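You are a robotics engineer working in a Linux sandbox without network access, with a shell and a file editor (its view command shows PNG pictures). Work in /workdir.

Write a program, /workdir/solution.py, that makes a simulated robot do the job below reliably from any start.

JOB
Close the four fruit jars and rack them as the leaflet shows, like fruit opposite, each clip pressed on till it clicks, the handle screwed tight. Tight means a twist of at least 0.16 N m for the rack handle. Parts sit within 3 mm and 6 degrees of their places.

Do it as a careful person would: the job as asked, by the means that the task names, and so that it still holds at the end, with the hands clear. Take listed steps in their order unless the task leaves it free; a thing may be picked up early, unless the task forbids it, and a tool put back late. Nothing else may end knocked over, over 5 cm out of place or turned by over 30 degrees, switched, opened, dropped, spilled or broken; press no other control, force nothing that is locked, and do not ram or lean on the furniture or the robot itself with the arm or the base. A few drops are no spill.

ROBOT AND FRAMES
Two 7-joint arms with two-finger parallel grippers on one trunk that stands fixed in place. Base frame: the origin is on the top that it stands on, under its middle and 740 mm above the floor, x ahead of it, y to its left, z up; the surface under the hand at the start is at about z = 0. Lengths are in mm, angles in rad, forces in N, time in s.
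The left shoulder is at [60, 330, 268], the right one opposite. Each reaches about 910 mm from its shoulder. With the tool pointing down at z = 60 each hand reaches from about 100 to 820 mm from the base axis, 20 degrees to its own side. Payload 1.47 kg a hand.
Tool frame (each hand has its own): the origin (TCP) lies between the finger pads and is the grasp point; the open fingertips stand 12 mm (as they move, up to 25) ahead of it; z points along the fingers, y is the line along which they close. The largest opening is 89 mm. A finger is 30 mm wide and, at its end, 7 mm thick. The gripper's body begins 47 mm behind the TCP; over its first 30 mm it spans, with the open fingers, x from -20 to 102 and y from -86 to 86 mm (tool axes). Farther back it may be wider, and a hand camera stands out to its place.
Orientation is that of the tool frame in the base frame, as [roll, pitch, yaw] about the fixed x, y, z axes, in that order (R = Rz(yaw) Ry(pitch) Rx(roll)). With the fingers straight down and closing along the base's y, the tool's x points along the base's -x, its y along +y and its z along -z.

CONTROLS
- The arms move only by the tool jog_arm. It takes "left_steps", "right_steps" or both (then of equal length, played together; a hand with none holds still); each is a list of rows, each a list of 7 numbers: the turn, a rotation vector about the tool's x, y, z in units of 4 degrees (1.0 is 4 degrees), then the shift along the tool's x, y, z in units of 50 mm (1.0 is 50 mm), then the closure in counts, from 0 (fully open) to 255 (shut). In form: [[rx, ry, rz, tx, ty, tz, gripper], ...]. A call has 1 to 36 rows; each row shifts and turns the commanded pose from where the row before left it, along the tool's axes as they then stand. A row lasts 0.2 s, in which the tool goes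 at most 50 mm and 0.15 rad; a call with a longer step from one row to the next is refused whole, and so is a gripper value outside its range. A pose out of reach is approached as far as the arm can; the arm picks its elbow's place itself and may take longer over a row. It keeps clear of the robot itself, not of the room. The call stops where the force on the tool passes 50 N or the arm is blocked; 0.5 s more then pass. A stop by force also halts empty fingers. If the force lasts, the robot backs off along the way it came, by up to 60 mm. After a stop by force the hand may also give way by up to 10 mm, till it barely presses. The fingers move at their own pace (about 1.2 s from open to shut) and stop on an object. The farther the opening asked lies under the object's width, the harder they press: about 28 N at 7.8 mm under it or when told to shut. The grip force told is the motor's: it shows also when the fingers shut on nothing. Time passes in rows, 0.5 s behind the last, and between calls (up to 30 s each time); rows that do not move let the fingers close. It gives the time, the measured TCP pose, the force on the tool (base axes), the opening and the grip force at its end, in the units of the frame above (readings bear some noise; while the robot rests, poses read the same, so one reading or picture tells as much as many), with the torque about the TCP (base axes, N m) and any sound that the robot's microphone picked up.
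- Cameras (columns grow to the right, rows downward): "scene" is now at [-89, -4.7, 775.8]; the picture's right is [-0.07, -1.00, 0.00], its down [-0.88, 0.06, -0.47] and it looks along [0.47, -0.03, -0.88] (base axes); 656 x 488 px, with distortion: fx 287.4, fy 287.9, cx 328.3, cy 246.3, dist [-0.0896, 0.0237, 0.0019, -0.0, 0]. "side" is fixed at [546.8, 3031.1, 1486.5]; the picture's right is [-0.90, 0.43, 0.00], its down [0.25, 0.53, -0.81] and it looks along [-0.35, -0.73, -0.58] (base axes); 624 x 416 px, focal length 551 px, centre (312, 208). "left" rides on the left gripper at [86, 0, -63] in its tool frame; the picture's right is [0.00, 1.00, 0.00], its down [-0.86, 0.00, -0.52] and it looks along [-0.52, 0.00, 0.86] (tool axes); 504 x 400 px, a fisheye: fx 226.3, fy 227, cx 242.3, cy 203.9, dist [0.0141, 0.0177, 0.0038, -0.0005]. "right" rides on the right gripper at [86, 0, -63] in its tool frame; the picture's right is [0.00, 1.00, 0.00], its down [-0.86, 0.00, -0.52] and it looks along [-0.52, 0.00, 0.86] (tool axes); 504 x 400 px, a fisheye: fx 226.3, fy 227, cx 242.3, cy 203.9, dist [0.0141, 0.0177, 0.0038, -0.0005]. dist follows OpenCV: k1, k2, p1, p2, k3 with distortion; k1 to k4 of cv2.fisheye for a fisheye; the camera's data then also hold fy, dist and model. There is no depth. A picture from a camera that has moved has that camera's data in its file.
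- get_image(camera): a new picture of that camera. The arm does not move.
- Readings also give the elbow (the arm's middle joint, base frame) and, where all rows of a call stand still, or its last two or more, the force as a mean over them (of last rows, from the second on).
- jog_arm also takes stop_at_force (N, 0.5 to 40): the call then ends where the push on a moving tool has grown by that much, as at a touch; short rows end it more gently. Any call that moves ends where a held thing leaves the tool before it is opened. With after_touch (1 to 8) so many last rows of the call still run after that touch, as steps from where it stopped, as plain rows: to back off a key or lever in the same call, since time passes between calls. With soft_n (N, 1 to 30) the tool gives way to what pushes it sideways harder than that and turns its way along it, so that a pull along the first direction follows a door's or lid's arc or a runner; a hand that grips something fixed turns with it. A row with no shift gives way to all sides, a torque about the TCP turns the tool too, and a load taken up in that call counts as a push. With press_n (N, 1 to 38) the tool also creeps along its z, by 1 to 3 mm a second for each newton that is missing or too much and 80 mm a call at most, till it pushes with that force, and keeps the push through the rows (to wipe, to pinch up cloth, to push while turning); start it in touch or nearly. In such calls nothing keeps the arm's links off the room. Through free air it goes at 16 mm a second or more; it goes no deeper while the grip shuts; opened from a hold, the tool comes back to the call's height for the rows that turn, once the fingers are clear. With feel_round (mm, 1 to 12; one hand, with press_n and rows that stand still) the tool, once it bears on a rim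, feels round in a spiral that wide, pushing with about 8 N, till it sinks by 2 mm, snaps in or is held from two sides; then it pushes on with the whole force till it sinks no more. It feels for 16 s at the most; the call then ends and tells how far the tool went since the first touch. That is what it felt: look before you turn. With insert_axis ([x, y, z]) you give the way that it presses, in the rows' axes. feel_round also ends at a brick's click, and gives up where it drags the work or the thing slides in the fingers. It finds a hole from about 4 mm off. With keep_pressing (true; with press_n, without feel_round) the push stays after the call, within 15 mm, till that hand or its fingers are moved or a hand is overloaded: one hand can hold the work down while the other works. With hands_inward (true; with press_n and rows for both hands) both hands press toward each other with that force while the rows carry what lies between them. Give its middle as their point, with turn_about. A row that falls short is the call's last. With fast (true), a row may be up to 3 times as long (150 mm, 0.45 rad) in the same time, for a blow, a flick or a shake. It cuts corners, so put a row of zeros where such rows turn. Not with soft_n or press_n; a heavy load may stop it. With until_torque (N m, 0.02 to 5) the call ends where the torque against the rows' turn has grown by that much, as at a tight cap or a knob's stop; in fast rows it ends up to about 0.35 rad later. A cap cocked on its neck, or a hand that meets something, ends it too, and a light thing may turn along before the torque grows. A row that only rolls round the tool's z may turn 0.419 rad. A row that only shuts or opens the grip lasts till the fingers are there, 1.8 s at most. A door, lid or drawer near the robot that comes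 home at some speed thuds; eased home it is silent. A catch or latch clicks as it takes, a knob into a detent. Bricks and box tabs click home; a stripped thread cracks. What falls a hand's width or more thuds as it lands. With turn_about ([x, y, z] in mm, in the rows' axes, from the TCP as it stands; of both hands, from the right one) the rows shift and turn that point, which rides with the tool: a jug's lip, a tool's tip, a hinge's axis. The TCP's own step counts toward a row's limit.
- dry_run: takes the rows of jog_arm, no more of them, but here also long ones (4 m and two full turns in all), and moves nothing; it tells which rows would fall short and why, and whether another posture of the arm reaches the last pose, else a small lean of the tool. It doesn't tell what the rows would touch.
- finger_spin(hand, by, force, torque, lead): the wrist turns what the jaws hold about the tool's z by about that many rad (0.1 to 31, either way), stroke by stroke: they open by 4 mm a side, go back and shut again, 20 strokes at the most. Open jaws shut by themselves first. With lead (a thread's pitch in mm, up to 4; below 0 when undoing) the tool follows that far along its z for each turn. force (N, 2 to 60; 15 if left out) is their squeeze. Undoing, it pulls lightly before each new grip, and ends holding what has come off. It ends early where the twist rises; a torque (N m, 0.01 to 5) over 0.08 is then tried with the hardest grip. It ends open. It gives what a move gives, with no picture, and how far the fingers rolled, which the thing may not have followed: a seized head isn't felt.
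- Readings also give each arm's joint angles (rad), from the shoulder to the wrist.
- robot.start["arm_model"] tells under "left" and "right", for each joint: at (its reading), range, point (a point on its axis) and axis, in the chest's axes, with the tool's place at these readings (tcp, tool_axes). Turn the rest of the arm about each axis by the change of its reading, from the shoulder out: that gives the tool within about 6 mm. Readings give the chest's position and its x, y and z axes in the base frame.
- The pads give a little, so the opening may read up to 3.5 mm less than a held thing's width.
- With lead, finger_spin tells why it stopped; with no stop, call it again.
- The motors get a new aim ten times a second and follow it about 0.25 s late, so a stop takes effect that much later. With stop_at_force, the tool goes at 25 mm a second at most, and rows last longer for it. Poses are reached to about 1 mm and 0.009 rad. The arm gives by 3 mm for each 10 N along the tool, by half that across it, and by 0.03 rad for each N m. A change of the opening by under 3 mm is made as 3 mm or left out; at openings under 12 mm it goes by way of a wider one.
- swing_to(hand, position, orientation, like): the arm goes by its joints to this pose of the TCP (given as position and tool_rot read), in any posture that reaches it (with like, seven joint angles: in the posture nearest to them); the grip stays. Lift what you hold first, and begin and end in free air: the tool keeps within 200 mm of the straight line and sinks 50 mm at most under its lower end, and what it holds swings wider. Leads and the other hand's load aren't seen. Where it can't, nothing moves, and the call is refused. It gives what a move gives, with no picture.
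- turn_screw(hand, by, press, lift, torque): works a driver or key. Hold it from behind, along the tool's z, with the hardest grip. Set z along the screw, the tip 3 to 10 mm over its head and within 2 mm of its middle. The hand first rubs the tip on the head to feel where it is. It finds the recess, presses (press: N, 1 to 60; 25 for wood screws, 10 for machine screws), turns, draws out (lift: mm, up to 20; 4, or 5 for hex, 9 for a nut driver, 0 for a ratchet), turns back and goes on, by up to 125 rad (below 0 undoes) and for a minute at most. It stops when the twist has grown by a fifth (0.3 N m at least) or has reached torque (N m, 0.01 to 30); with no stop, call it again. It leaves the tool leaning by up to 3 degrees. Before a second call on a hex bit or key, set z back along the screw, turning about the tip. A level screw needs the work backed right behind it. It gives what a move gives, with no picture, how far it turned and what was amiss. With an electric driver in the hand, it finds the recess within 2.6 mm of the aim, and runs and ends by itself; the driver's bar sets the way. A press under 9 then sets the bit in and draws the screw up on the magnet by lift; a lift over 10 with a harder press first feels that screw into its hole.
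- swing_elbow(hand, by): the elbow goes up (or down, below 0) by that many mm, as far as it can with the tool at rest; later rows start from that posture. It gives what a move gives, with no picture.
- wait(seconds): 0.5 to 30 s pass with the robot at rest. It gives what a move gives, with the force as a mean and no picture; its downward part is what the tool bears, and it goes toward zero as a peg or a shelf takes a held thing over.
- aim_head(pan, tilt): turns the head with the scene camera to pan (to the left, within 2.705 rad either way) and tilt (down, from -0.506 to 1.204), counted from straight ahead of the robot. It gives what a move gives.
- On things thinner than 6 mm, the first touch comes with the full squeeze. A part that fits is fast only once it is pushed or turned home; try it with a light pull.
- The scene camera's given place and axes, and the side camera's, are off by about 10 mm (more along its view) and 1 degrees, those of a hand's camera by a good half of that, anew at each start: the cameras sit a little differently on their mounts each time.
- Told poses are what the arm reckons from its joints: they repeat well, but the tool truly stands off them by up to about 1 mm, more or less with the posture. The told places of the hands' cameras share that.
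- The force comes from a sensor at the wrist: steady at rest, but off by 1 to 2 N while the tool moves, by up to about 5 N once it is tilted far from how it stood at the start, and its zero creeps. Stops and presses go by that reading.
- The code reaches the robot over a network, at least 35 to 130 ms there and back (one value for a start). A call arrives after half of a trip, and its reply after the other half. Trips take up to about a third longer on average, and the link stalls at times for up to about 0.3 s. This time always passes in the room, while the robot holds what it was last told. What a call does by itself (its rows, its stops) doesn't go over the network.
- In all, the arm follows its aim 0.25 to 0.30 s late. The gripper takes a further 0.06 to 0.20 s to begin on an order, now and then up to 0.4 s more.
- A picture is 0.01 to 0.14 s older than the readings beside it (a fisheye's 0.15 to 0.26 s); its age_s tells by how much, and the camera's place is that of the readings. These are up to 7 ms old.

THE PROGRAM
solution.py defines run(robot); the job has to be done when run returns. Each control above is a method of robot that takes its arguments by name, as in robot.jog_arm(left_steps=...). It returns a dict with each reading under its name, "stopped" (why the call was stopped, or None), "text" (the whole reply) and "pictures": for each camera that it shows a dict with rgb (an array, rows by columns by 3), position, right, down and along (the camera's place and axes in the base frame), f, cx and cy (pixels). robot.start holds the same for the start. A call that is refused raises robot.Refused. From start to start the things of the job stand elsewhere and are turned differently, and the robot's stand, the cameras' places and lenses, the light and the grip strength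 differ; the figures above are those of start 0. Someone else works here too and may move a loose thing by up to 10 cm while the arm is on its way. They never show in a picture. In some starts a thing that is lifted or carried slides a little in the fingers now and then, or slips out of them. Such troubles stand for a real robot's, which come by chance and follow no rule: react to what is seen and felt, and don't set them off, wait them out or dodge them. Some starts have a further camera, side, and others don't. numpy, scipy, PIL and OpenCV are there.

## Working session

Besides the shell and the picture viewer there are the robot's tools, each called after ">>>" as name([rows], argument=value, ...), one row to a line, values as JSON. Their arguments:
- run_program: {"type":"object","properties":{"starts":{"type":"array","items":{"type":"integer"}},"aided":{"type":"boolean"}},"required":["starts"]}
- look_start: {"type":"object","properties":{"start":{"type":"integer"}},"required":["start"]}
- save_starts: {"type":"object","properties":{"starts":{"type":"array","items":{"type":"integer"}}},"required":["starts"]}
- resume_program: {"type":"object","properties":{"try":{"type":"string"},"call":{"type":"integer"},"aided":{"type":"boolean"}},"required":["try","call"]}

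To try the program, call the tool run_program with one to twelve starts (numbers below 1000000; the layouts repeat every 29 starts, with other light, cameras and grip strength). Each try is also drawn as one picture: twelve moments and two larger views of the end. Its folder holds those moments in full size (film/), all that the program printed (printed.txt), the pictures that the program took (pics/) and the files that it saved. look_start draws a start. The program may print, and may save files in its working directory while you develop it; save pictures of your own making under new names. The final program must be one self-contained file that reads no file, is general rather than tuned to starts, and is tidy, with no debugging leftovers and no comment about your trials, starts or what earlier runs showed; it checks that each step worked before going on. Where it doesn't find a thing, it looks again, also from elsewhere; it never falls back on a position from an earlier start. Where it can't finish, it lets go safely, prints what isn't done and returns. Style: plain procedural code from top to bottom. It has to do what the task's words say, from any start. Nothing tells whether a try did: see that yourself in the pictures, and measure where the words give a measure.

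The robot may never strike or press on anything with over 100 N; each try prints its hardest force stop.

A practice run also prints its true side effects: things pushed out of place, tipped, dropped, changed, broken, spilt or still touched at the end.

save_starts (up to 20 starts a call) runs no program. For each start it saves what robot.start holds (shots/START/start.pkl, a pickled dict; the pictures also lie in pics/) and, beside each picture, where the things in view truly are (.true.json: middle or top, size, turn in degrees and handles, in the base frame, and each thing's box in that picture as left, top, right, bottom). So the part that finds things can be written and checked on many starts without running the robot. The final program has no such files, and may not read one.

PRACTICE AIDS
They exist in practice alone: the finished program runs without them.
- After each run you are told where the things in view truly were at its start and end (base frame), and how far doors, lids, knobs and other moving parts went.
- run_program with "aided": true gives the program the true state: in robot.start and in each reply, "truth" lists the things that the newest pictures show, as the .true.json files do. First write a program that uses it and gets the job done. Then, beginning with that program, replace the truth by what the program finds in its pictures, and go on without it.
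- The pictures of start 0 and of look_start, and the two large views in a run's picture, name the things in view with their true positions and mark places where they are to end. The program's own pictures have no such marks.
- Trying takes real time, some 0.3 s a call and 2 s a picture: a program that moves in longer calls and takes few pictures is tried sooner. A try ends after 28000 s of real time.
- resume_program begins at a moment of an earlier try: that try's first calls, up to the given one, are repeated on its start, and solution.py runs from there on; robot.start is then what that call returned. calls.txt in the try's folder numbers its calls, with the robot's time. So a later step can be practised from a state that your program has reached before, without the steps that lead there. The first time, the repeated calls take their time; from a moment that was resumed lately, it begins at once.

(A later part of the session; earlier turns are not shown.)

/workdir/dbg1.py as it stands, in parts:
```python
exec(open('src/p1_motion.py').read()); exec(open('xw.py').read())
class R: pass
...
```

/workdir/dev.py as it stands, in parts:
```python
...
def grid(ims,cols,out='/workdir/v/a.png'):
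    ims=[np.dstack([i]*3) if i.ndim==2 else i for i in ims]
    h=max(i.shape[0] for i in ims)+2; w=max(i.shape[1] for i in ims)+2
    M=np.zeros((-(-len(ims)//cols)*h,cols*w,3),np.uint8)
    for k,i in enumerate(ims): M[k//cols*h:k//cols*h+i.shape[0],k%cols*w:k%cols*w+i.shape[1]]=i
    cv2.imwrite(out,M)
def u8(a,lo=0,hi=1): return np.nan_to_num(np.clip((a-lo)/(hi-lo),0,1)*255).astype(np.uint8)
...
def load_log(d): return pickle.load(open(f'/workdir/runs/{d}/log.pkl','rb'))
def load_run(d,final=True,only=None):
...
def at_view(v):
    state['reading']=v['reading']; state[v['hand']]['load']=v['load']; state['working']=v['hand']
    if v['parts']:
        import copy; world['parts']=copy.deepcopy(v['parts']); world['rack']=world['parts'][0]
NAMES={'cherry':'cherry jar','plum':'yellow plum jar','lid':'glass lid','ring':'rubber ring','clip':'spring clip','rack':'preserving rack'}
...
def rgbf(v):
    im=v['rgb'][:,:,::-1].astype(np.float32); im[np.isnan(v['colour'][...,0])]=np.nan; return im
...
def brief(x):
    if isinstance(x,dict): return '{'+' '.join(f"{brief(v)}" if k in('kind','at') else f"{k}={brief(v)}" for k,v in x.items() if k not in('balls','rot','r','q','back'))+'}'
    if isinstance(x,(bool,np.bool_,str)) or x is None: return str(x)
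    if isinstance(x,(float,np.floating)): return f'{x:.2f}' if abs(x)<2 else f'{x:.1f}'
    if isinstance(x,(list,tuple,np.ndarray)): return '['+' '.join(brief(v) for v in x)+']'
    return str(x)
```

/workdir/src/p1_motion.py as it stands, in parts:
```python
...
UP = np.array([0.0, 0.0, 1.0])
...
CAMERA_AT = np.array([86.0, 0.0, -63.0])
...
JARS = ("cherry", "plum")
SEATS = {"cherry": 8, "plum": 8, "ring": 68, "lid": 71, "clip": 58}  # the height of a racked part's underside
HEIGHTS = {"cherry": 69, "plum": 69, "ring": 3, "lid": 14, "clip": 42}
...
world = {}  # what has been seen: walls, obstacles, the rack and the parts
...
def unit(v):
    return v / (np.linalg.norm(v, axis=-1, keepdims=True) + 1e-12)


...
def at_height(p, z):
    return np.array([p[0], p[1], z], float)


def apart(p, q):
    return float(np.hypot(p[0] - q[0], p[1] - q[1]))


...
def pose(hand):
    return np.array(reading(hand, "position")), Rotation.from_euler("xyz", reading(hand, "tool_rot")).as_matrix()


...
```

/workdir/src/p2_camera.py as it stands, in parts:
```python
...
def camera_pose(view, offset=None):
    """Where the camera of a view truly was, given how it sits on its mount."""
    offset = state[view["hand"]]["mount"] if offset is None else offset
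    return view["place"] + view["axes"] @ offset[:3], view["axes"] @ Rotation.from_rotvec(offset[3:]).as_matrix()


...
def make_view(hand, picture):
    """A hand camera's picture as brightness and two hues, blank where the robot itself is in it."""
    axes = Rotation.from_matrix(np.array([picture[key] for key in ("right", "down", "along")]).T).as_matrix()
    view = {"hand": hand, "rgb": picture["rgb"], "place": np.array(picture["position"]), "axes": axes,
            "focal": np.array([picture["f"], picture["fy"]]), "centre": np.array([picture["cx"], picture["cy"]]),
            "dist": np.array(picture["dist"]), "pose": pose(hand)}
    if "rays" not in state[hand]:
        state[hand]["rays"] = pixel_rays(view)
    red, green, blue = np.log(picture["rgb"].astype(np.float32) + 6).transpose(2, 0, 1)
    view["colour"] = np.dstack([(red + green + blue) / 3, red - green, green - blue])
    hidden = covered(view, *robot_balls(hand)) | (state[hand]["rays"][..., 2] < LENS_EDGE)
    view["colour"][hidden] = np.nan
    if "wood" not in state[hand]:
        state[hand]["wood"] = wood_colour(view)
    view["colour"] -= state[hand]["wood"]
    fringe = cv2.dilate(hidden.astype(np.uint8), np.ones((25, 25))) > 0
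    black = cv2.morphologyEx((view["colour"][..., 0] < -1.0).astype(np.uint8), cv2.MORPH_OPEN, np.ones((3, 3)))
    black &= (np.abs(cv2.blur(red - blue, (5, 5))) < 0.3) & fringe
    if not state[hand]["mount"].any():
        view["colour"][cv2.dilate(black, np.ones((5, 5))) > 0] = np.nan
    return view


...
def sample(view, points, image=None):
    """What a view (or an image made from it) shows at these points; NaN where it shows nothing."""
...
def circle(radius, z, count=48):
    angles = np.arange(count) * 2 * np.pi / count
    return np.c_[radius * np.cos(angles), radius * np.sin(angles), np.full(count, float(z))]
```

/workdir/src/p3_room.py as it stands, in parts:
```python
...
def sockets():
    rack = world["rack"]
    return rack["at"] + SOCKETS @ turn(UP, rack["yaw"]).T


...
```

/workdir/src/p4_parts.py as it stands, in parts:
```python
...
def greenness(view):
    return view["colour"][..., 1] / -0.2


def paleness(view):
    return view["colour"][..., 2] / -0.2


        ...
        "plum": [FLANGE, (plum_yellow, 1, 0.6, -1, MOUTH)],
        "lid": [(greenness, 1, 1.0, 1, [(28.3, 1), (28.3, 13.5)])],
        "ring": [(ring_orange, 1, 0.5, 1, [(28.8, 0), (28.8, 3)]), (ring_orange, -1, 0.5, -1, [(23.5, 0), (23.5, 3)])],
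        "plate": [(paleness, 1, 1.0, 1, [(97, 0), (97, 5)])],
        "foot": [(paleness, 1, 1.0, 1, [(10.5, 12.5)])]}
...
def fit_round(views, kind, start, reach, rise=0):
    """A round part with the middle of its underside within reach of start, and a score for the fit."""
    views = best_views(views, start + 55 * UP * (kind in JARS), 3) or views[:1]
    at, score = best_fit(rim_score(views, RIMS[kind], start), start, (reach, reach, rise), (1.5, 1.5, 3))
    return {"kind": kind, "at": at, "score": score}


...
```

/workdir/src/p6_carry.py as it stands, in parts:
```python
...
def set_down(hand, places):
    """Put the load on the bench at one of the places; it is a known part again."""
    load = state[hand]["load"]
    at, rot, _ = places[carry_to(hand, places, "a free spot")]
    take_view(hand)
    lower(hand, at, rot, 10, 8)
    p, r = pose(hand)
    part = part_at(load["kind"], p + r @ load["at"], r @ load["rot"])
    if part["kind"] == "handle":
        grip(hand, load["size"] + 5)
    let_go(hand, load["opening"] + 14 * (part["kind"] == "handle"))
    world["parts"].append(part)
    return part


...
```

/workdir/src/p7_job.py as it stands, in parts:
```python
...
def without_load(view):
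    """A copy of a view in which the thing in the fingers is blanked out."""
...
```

>>> run_program(starts=[5])

```text
start 5: the program ran to its end; ended at 51 s after 53 calls; force stops 0; side effects: none; picture: runs/030_start5/film.png
truly, at the start (base frame, mm): preserving rack middle [419.0, -271.0, 15.0], turned -81.0 degrees; cherry jar middle [187.0, -86.0, 35.0], turned 178.0 degrees; rubber ring middle [309.0, -480.0, 18.0], turned -90.0 degrees; glass lid middle [197.0, 75.0, 7.0], turned 14.0 degrees; yellow plum jar middle [211.0, -424.0, 35.0], turned -60.0 degrees; rubber ring middle [309.0, -570.0, 18.0], turned -90.0 degrees; glass lid middle [313.0, 72.0, 7.0], turned -1.0 degrees; cherry jar middle [317.0, -16.0, 35.0], turned -88.0 degrees; rubber ring middle [399.0, -480.0, 18.0], turned -90.0 degrees; glass lid middle [276.0, -98.0, 7.0], turned -178.0 degrees; yellow plum jar middle [409.0, 97.0, 35.0], turned -140.0 degrees; rubber ring middle [399.0, -570.0, 18.0], turned -90.0 degrees; glass lid middle [430.0, -101.0, 7.0], turned -143.0 degrees; spring clip middle [125.0, -529.0, 8.0], turned 79.0 degrees; spring clip middle [242.0, -701.0, 8.0], turned 171.0 degrees; spring clip middle [610.0, -570.0, 8.0], turned -23.0 degrees
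truly, at the end (base frame, mm): preserving rack middle [419.0, -271.0, 15.0], turned -81.0 degrees; cherry jar middle [187.0, -86.0, 35.0], turned 178.0 degrees; rubber ring middle [309.0, -480.0, 18.0], turned -90.0 degrees; glass lid middle [197.0, 75.0, 7.0], turned 14.0 degrees; yellow plum jar middle [211.0, -424.0, 35.0], turned -60.0 degrees; rubber ring middle [309.0, -570.0, 18.0], turned -90.0 degrees; glass lid middle [313.0, 72.0, 7.0], turned -1.0 degrees; cherry jar middle [317.0, -16.0, 35.0], turned -88.0 degrees; rubber ring middle [399.0, -480.0, 18.0], turned -90.0 degrees; glass lid middle [276.0, -98.0, 7.0], turned -178.0 degrees; yellow plum jar middle [409.0, 97.0, 35.0], turned -140.0 degrees; rubber ring middle [399.0, -570.0, 18.0], turned -90.0 degrees; glass lid middle [430.0, -101.0, 7.0], turned -143.0 degrees; spring clip middle [125.0, -529.0, 8.0], turned 79.0 degrees; spring clip middle [242.0, -701.0, 8.0], turned 171.0 degrees; spring clip middle [610.0, -570.0, 8.0], turned -23.0 degrees
swing [ 0.08 -0.03] [-0.01  0.07] [ 0.3 -0.5  0. ] 0.094 [ 0.5 -0.5  0.1] [ 0.13 -0.5  -0.44]
swing [ 0.04 -0.  ] [-0.02  0.01] [ 0.  -0.2  0. ] 0.018 [ 0.1 -0.1 -0.1] [ 0.02  0.68 -0.24]
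jog [-0.19  0.11] [-0.4  0.2  0. ]
swing [ 0.05 -0.03] [ 0.06 -0.04] [-0.1  0.1  0. ] 0.02 [-0.1  0.   0. ] [0.54 0.18 0.56]
swing [-0.13 -0.02] [-0.2   0.16] [ 0.1 -0.1 -0.1] 0.034 [ 0.1 -0.2 -0.1] [-1.54 -0.12 -0.04]
jog [ 0.78 -0.31] [-0.8  0.4 -0.1]
swing [-0.4   0.14] [-0.86  0.11] [ 0.1 -0.1 -0.2] 0.099 [ 0.   0.1 -0.1] [ 0.62  0.38 -0.04]
swing [0.2  0.19] [0.1  0.07] [ 0.   0.  -0.4] 0.101 [ 0.  -0.1 -0.2] [ 0.38  1.38 -0.04]
jog [ 0.07 -0.01] [0.1 0.  0.1]
swing [-0.09  0.08] [-0.05  0.13] [-0.1 -0.2  0. ] 0.083 [-0.1 -0.1 -0.1] [-0.37  0.   -0.14]
```

```bash
cd /workdir && python3 - <<'E'
p='src/p2_camera.py'; s=open(p).read()
s=s.replace('''    view = {"hand": hand, "rgb": picture["rgb"], "place": np.array(picture["position"]), "axes": axes,
            "focal": np.array([picture["f"], picture["fy"]]), "centre": np.array([picture["cx"], picture["cy"]]),
            "dist": np.array(picture["dist"]), "pose": pose(hand)}
''','''    p, r = pose(hand)
    view = {"hand": hand, "rgb": picture["rgb"], "place": p + r @ CAMERA_AT, "axes": axes, "pose": (p, r),
            "focal": np.array([picture["f"], picture["fy"]]), "centre": np.array([picture["cx"], picture["cy"]]),
            "dist": np.array(picture["dist"])}
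''')
open(p,'w').write(s)
E
cat > t19.py <<'E'
exec(open('dev.py').read())
ims=[]
for d in sys.argv[1:]:
    V=load_run(d,only=lambda n,e:e['tag'].endswith('add_round/fetch/pick/take_view')); L=load_log(d)
    for v in V:
        at_view(v); p,r=v['pose']
        S=[t for t in v['truth'] if t['name']=='glass lid' and apart(t['centre'],p)<8]
        if not S: continue
        t=at_height(S[0]['centre'],0); u=unit((v['place']-t)*(1,1,0)); w=np.cross(UP,u)
        g=t+np.arange(40,-45,-.25)[:,None,None]*u+np.arange(-40,40,.25)[None,:,None]*w
        im=np.clip(sample(v,g,rgbf(v))*1.2,0,255).astype(np.uint8); gr=u8(sample(v,g,greenness(v)),-.3,2)
        for x in (im,gr):
            for a in range(0,360,10): cv2.circle(x,(int(160+4*28.5*np.cos(np.radians(a))),int(160+4*28.5*np.sin(np.radians(a)))),1,(255,255,255),-1)
        ims+= [im,gr]
        eye=camera_pose(v)[0]-t
        prof=np.nanmean(sample(v,g,greenness(v))[:,140:180],1); xs=np.arange(40,-45,-.25); sl=np.gradient(ndimage.gaussian_filter1d(prof,2))
        near=[(xs[i],round(sl[i]*4,2)) for i in range(1,120) if sl[i]>sl[i-1] and sl[i]>sl[i+1] and sl[i]>0.015]
        far=xs[200+sl[200:].argmin()]
        side=np.nanmean(sample(v,g,greenness(v))[160:185],0); s2=np.gradient(ndimage.gaussian_filter1d(side,2)); ys=np.arange(-40,40,.25)
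        print(d,v['n'],'eye',round(eye@u),round(eye[2]),'near',brief(near),'far',far,'sides',ys[s2.argmax()],ys[s2.argmin()])
grid(ims[:4]+ims[6:12],5)
E
python3 t19.py 029_start0 029_start5
```

```text
029_start0 56 eye 83 169 near [[28.2 0.09] [24.0 0.35] [19.8 0.08]] far -36.75 sides -30.25 30.25
029_start0 59 eye 83 170 near [[27.2 0.11] [23.5 0.35] [19.8 0.07] [17.8 0.06]] far -37.75 sides -30.75 29.75
029_start0 62 eye 82 170 near [[27.0 0.12] [23.0 0.37] [19.2 0.11]] far -38.25 sides -30.75 30.0
029_start0 65 eye 85 170 near [[29.2 0.22] [25.2 0.50] [20.0 0.10]] far -35.25 sides -31.5 29.25
029_start5 53 eye 92 183 near [[29.8 0.12] [26.0 0.31] [22.0 0.07]] far -33.5 sides -28.75 31.75
029_start5 56 eye 90 182 near [[24.8 0.24]] far -34.5 sides -27.5 32.75
029_start5 59 eye 90 183 near [[27.0 0.14] [23.8 0.31]] far -36.5 sides -29.0 31.25
029_start5 62 eye 91 183 near [[23.5 0.30]] far -36.5 sides -29.25 30.25
```

View /workdir/v/a.png

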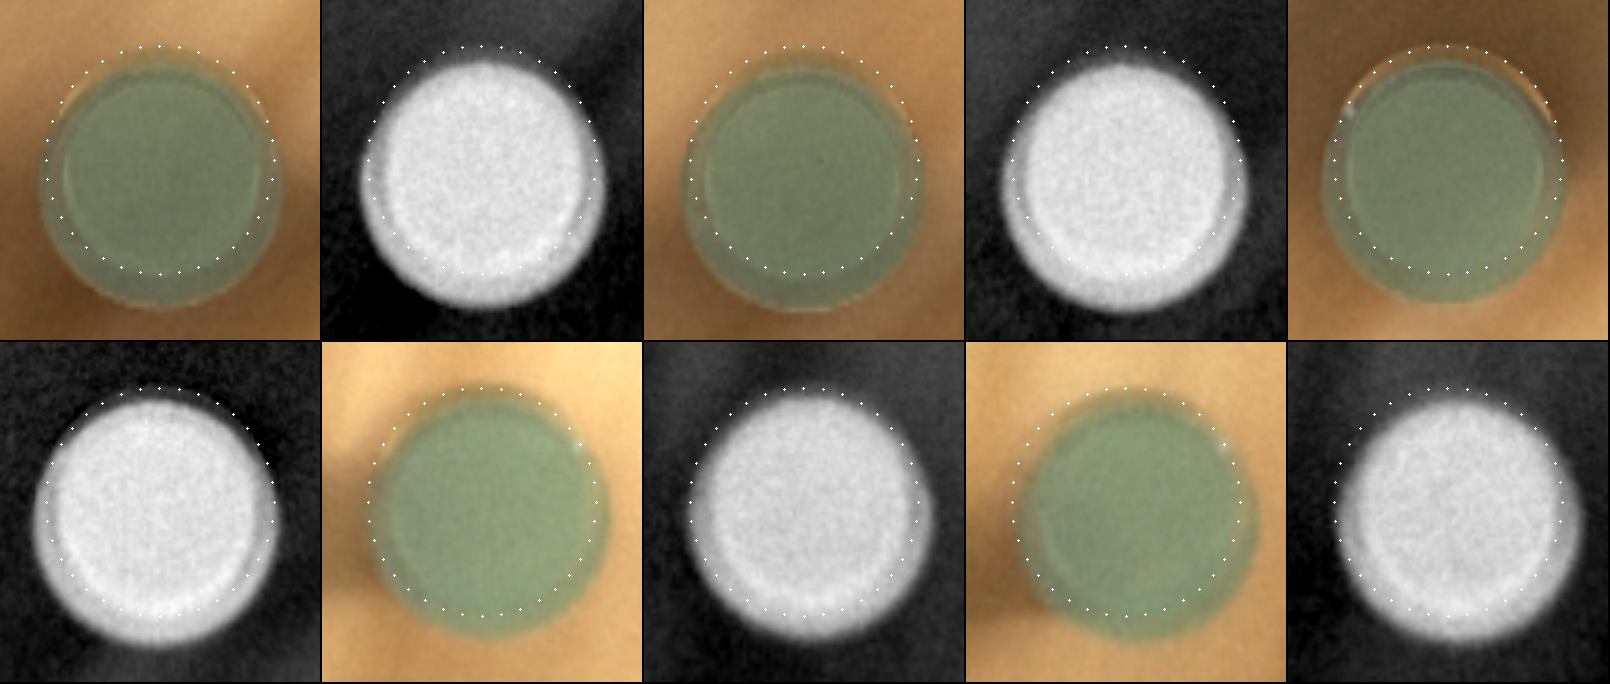

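```bash
cd /workdir
python3 - <<'E'
p='src/p4_parts.py'; s=open(p).read()
s=s.replace("[(28.3, 1), (28.3, 13.5)]","[(28.2, 13.5)]")
s=s.replace('''def paleness(view):''','''def redness(view):
    return view["colour"][..., 1] / 0.3


def paleness(view):''')
s=s.replace('''        "plate": [''','''        "covered ring": [(redness, 1, 0.7, 1, [(28.8, 0), (28.8, 3)]), (redness, -1, 0.3, -1, [(23.5, 0), (23.5, 3)])],
        "plate": [''')
open(p,'w').write(s)
E
cat > t15.py <<'E'
exec(open('dev.py').read())
R={}
for d in sys.argv[1:]:
    V=load_run(d,only=lambda n,e:e['tag'].endswith(('bring_to_rack/take_view','add_round/take_view','add_clip/take_view')))
    for v in V:
        at_view(v); rack=world['rack']; T=v['truth']
        w=without_load(v) if v['load'] else v
        p,r=v['pose']; here=p+r@v['load']['at'] if v['load'] else p
        k=np.argmin([apart(here,s) for s in sockets()]); stack=rack['stacks'][k]
        kind=stack[:3][-1] if stack else None
        if not v['load']: kind=(JARS[k%2],'ring','lid','lid')[len(stack)]
        if not kind: continue
        sock=sockets()[k]; S=[t for t in T if t['name']==NAMES[kind] and apart(t['centre'],sock)<15]
        if not S: continue
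        t=np.array(S[0]['centre']); u=unit((v['place']-t)*(1,1,0)); ww=np.cross(UP,u)
        for m,z in ([('covered ring',68),('lid',71)] if kind=='lid' else [(kind,SEATS[kind])]):
            f=fit_round([w],m,at_height(sock,z),5); e=f['at']-t
            R.setdefault((m,(v['load'] or {}).get('kind','-'),len(stack)),[]).append((e@u,e@ww,f['score']))
for k,x in sorted(R.items()): x=np.array(x); print(k,len(x),'mean',brief(x.mean(0)),'std',brief(x.std(0)),'min score %.2f'%x[:,2].min())
E
python3 t15.py 029_start0 029_start5 029_start14; python3 t17.py 029_start0 029_start5 029_start14 | grep lid; grep -h "left the" runs/029_start5/trace.txt | head -2
```

```text
('cherry', '-', 0) 6 mean [0.23 0.08 0.61] std [0.52 0.51 0.11] min score 0.39
('cherry', 'ring', 1) 4 mean [-0.21 -0.04 0.60] std [0.25 0.64 0.11] min score 0.42
('covered ring', '-', 2) 8 mean [0.48 0.13 0.54] std [1.19 0.58 0.05] min score 0.48
('covered ring', '-', 3) 5 mean [0.94 -0.37 0.33] std [1.23 0.69 0.07] min score 0.21
('covered ring', 'clip', 3) 9 mean [0.57 0.09 0.53] std [0.80 0.77 0.08] min score 0.38
('lid', '-', 2) 8 mean [0.61 0.49 0.59] std [0.51 0.37 0.05] min score 0.52
('lid', '-', 3) 5 mean [0.99 0.07 0.62] std [1.29 0.43 0.06] min score 0.53
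('lid', 'clip', 3) 9 mean [-0.02 0.39 0.57] std [0.72 0.64 0.06] min score 0.45
('plum', '-', 0) 5 mean [0.15 0.37 0.47] std [0.72 0.54 0.11] min score 0.37
('plum', 'ring', 1) 4 mean [0.20 0.19 0.60] std [0.24 0.21 0.14] min score 0.36
('ring', '-', 1) 8 mean [-1.40 0.04 0.73] std [0.40 1.08 0.02] min score 0.69
('ring', 'lid', 2) 8 mean [-1.20 0.36 0.77] std [0.69 0.89 0.03] min score 0.73
56 r lid    tilt 0 viewang 27 prior -0.0,-0.5 fit 1.3,-0.4 z0 s0.85
59 r lid    tilt 0 viewang 27 prior 0.2,0.3 fit 0.7,-1.1 z0 s0.83
62 r lid    tilt 0 viewang 27 prior -0.6,-0.8 fit 0.3,-0.8 z0 s0.85
65 r lid    tilt 0 viewang 28 prior 0.3,0.3 fit 1.0,-0.3 z0 s0.86
53 r lid    tilt 0 viewang 28 prior 2.5,-0.9 fit 3.1,0.2 z0 s0.73
56 r lid    tilt 1 viewang 28 prior 1.4,-0.1 fit 2.0,1.3 z0 s0.72
59 r lid    tilt 0 viewang 28 prior 1.7,-1.7 fit 0.1,0.0 z0 s0.75
62 r lid    tilt 0 viewang 28 prior 2.1,-3.0 fit 0.0,-0.8 z0 s0.72
   ! 144.6 add_round/fetch/pick/shift/glide None stopped in row 6 (right hand): the held thing left the tool; the commanded pose is now the measured one
   ! 829.5 add_clip/fetch/set_down/carry_to/hover_at/travel thud stopped (right hand): the held thing left the tool; the commanded pose is now the measured one
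```

```bash
cd /workdir && python3 - <<'E'
p='src/p4_parts.py'; s=open(p).read()
s=s.replace("[(28.2, 13.5)]","[(28.2, 12.7)]")
s=s.replace('''def redness(view):
    return view["colour"][..., 1] / 0.3


''','')
s=s.replace('''        "covered ring": [(redness, 1, 0.7, 1, [(28.8, 0), (28.8, 3)]), (redness, -1, 0.3, -1, [(23.5, 0), (23.5, 3)])],
''','')
s=s.replace("[(28.8, 0), (28.8, 3)]","[(28.8, 1), (28.8, 4)]").replace("[(23.5, 0), (23.5, 3)]","[(23.5, 1), (23.5, 4)]")
open(p,'w').write(s)
p='src/p1_motion.py'; s=open(p).read()
s=s.replace('"ring": 68,','"ring": 68.5,')
open(p,'w').write(s)
E
python3 ev.py 029_start0 029_start5 029_start14 | cut -c1-190
```

```text
# 029_start0
  306s add_round/pick/settle MOVED yellow plum jar [147 145  35]->[ 67 114  35] yaw -3.0 tilt 0 tcp [147 143  69]
  847s add_clip/pick/grip MOVED glass lid [380 -31  79]->[374 -32  78] yaw 0.0 tilt 0 tcp [261  27  55]
# 029_start5
  154s add_round/pick MOVED spring clip [ 610 -570    8]->[ 495 -677    8] yaw 8.0 tilt 90 tcp [409  96 147]
  756s add_clip/lower/feel clip slid [ 0.  1. 30.] tilt 0 w 14.8 z 115
  830s add_clip/set_down/carry_to/travel clip slid [  10.   29. -101.] tilt 107 w 37.4 z 150
  832s recover/grip MOVED spring clip [ 351 -419   32]->[ 370 -431   16] yaw 8.0 tilt 85 tcp [ 341 -442  150]
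  926s d_clip/bring_to_rack/carry_to/travel clip slid [-0. -0. -5.] tilt 5 w 14.8 z 225
# 029_start14
  130s add_round/pick/settle MOVED yellow plum jar [254 -32  35]->[246  66  35] yaw 5.0 tilt 0 tcp [253 -32  68]
  319s add_round/lower/settle plum slid [-0. -1. -5.] tilt 0 w 56.8 z 85
  395s add_round/lower/feel plum slid [-2. -1.  1.] tilt 7 w 56.8 z 86
  422s recover/set_down/carry_to/travel plum slid [ 1.  1. -7.] tilt 5 w 56.8 z 147
```

```bash
cd /workdir && cat > hist.py <<'E'
# hist.py run kind x y t0 t1 : truth history of the thing of that kind nearest (x,y)
exec(open('/workdir/dev.py').read())
d,k=sys.argv[1:3]; x,y,t0,t1=map(float,sys.argv[3:7]); L=load_log(d); q=np.array([x,y,30]); t=0; last=None
for n,c in enumerate(L['calls']):
    t=c['reading'].get('time',t); h=c['hand']
    if not t0<=t<=t1 or 'time' not in c['reading']: continue
    S=[s for s in (c['truth'] or []) if s['name']==NAMES.get(k,k)]; s=min(S,key=lambda s:apart(s['centre'],q)) if S else None
    if s and apart(s['centre'],q)<150: q=np.array(s['centre'])
    now=s and (s['centre'],s['yaw'],s['tilt'])
    if len(sys.argv)>7 or now!=last:
        rd=c['reading']; print(n,f"{t:.1f}",'/'.join(x for x in c['tag'].split('/') if x not in('glide','shift','hover_at','fetch'))[-30:],np.int_(rd[h+'_position']),'w',rd[h+'_grip_width'],'F',np.int_(rd[h+'_force']),brief(now) if now!=last else '',(rd.get('stopped') or '')[-200:][:50],rd.get('heard') or '')
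    last=now
E
python3 hist.py 029_start0 lid 374 -31 560 900; python3 hist.py 029_start5 plum 409 96 135 156 all
```

```text
399 560.0 add_round/lower/feel [372 -31  95] w 57.1 F [0 0 0] [[373.0 -31.0 78.0] 52.0 0] stopped in row 8 (right hand): the force on the to 
578 845.5 add_clip/set_down/let_go [261  27  55] w 78.0 F [-2  0  0] [[380.0 -31.0 79.0] 39.0 5]  
579 847.2 add_clip/pick/grip [261  27  55] w 27.5 F [-1  0  0] [[374.0 -32.0 78.0] 39.0 0]  
596 875.2 add_clip/press_home [372 -30 113] w 15.1 F [-2 -1  6] [[375.0 -31.0 78.0] 39.0 0]  
602 880.6 add_clip/let_go/grip [371 -30 112] w 29.9 F [-1  0  0] [[374.0 -31.0 78.0] 39.0 0]  
85 137.9 add_round/pick/settle [ 211 -428   68] w 76.0 F [0 0 0] [[409.0 97.0 35.0] -140.0 0]  
86 138.7 add_round/pick/settle [ 212 -426   68] w 76.0 F [0 0 0]   
87 139.5 add_round/pick/settle [ 211 -427   68] w 76.0 F [0 0 0]   
88 140.9 add_round/pick/feel [ 210 -426   62] w 76.0 F [0 0 0]   
89 142.8 add_round/pick/grip [ 211 -426   62] w 57.6 F [0 0 0]   
90 144.6 add_round/pick [ 218 -439  118] w 23.0 F [0 0 0]  stopped in row 6 (right hand): the held thing left 
91 146.4 recover/grip [ 218 -439  118] w 76.3 F [0 0 0]   
92 147.5 add_round/pick/grip [ 218 -439  118] w 76.3 F [0 0 0]   
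93 150.1 add_round/pick/travel [ 430 -288  168] w 76.3 F [0 0 0]   
94 151.9 add_round/pick/travel [407  98 146] w 76.3 F [0 0 0]   
96 153.6 add_round/pick [409  96 147] w 76.3 F [0 0 0]   
```

```bash
cd /workdir && python3 hist.py 029_start5 plum 211 -427 100 290 | head -12; python3 hist.py 029_start5 clip 351 -419 815 833 all | cut -c1-150
```

```text
64 101.5 /bring_to_rack/carry_to/travel [ 314 -187  169] w 57.6 F [ 0  0 -2] [[211.0 -424.0 35.0] -60.0 0]  
89 142.8 add_round/pick/grip [ 211 -426   62] w 57.6 F [0 0 0] [[210.0 -425.0 35.0] -61.0 0]  
90 144.6 add_round/pick [ 218 -439  118] w 23.0 F [0 0 0] [[214.0 -430.0 35.0] -61.0 0] stopped in row 6 (right hand): the held thing left 
116 185.3 add_round/pick [315 -16 147] w 75.6 F [0 0 0] [[370.0 -233.0 43.0] 70.0 0]  
124 199.0 add_round/lower [ 382 -320  155] w 57.6 F [ 0  0 -1] [[214.0 -430.0 35.0] -61.0 0]  
168 269.3 add_round/pick [ 232 -439  144] w 56.9 F [ 0  0 -2] [[233.0 -440.0 117.0] -61.0 0]  
169 271.8 /bring_to_rack/carry_to/travel [ 472 -306  154] w 56.9 F [ 0  0 -1] [[370.0 -233.0 43.0] 70.0 0]  
531 815.2 add_clip/pick/travel [ 167 -537   98] w 78.5 F [0 0 1] [[455.0 -219.0 79.0] 99.0 0]  
533 816.2 add_clip/pick [ 168 -535   98] w 78.5 F [0 0 1]   
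534 819.9 add_clip/pick/settle [ 129 -529   31] w 78.5 F [0 0 2]   
535 820.7 add_clip/pick/settle [ 130 -529   31] w 78.5 F [0 0 2]   
536 821.5 add_clip/pick/settle [ 131 -529   31] w 78.5 F [0 0 1]   
537 822.9 add_clip/pick/feel [ 126 -528   25] w 78.5 F [0 0 2]   
538 824.8 add_clip/pick/grip [ 126 -528   25] w 64.4 F [0 0 2]   
539 827.0 add_clip/pick [ 169 -534   99] w 64.4 F [0 0 1] [[167.0 -534.0 81.0] 77.0 90]  
540 829.5 _clip/set_down/carry_to/travel [ 341 -442  150] w 37.4 F [0 0 2] [[351.0 -419.0 32.0] 115.0 107] stopped (right hand): the held thing left t
541 831.5 recover/grip [ 341 -442  150] w 78.5 F [0 0 2] [[370.0 -431.0 16.0] 123.0 85]  
```

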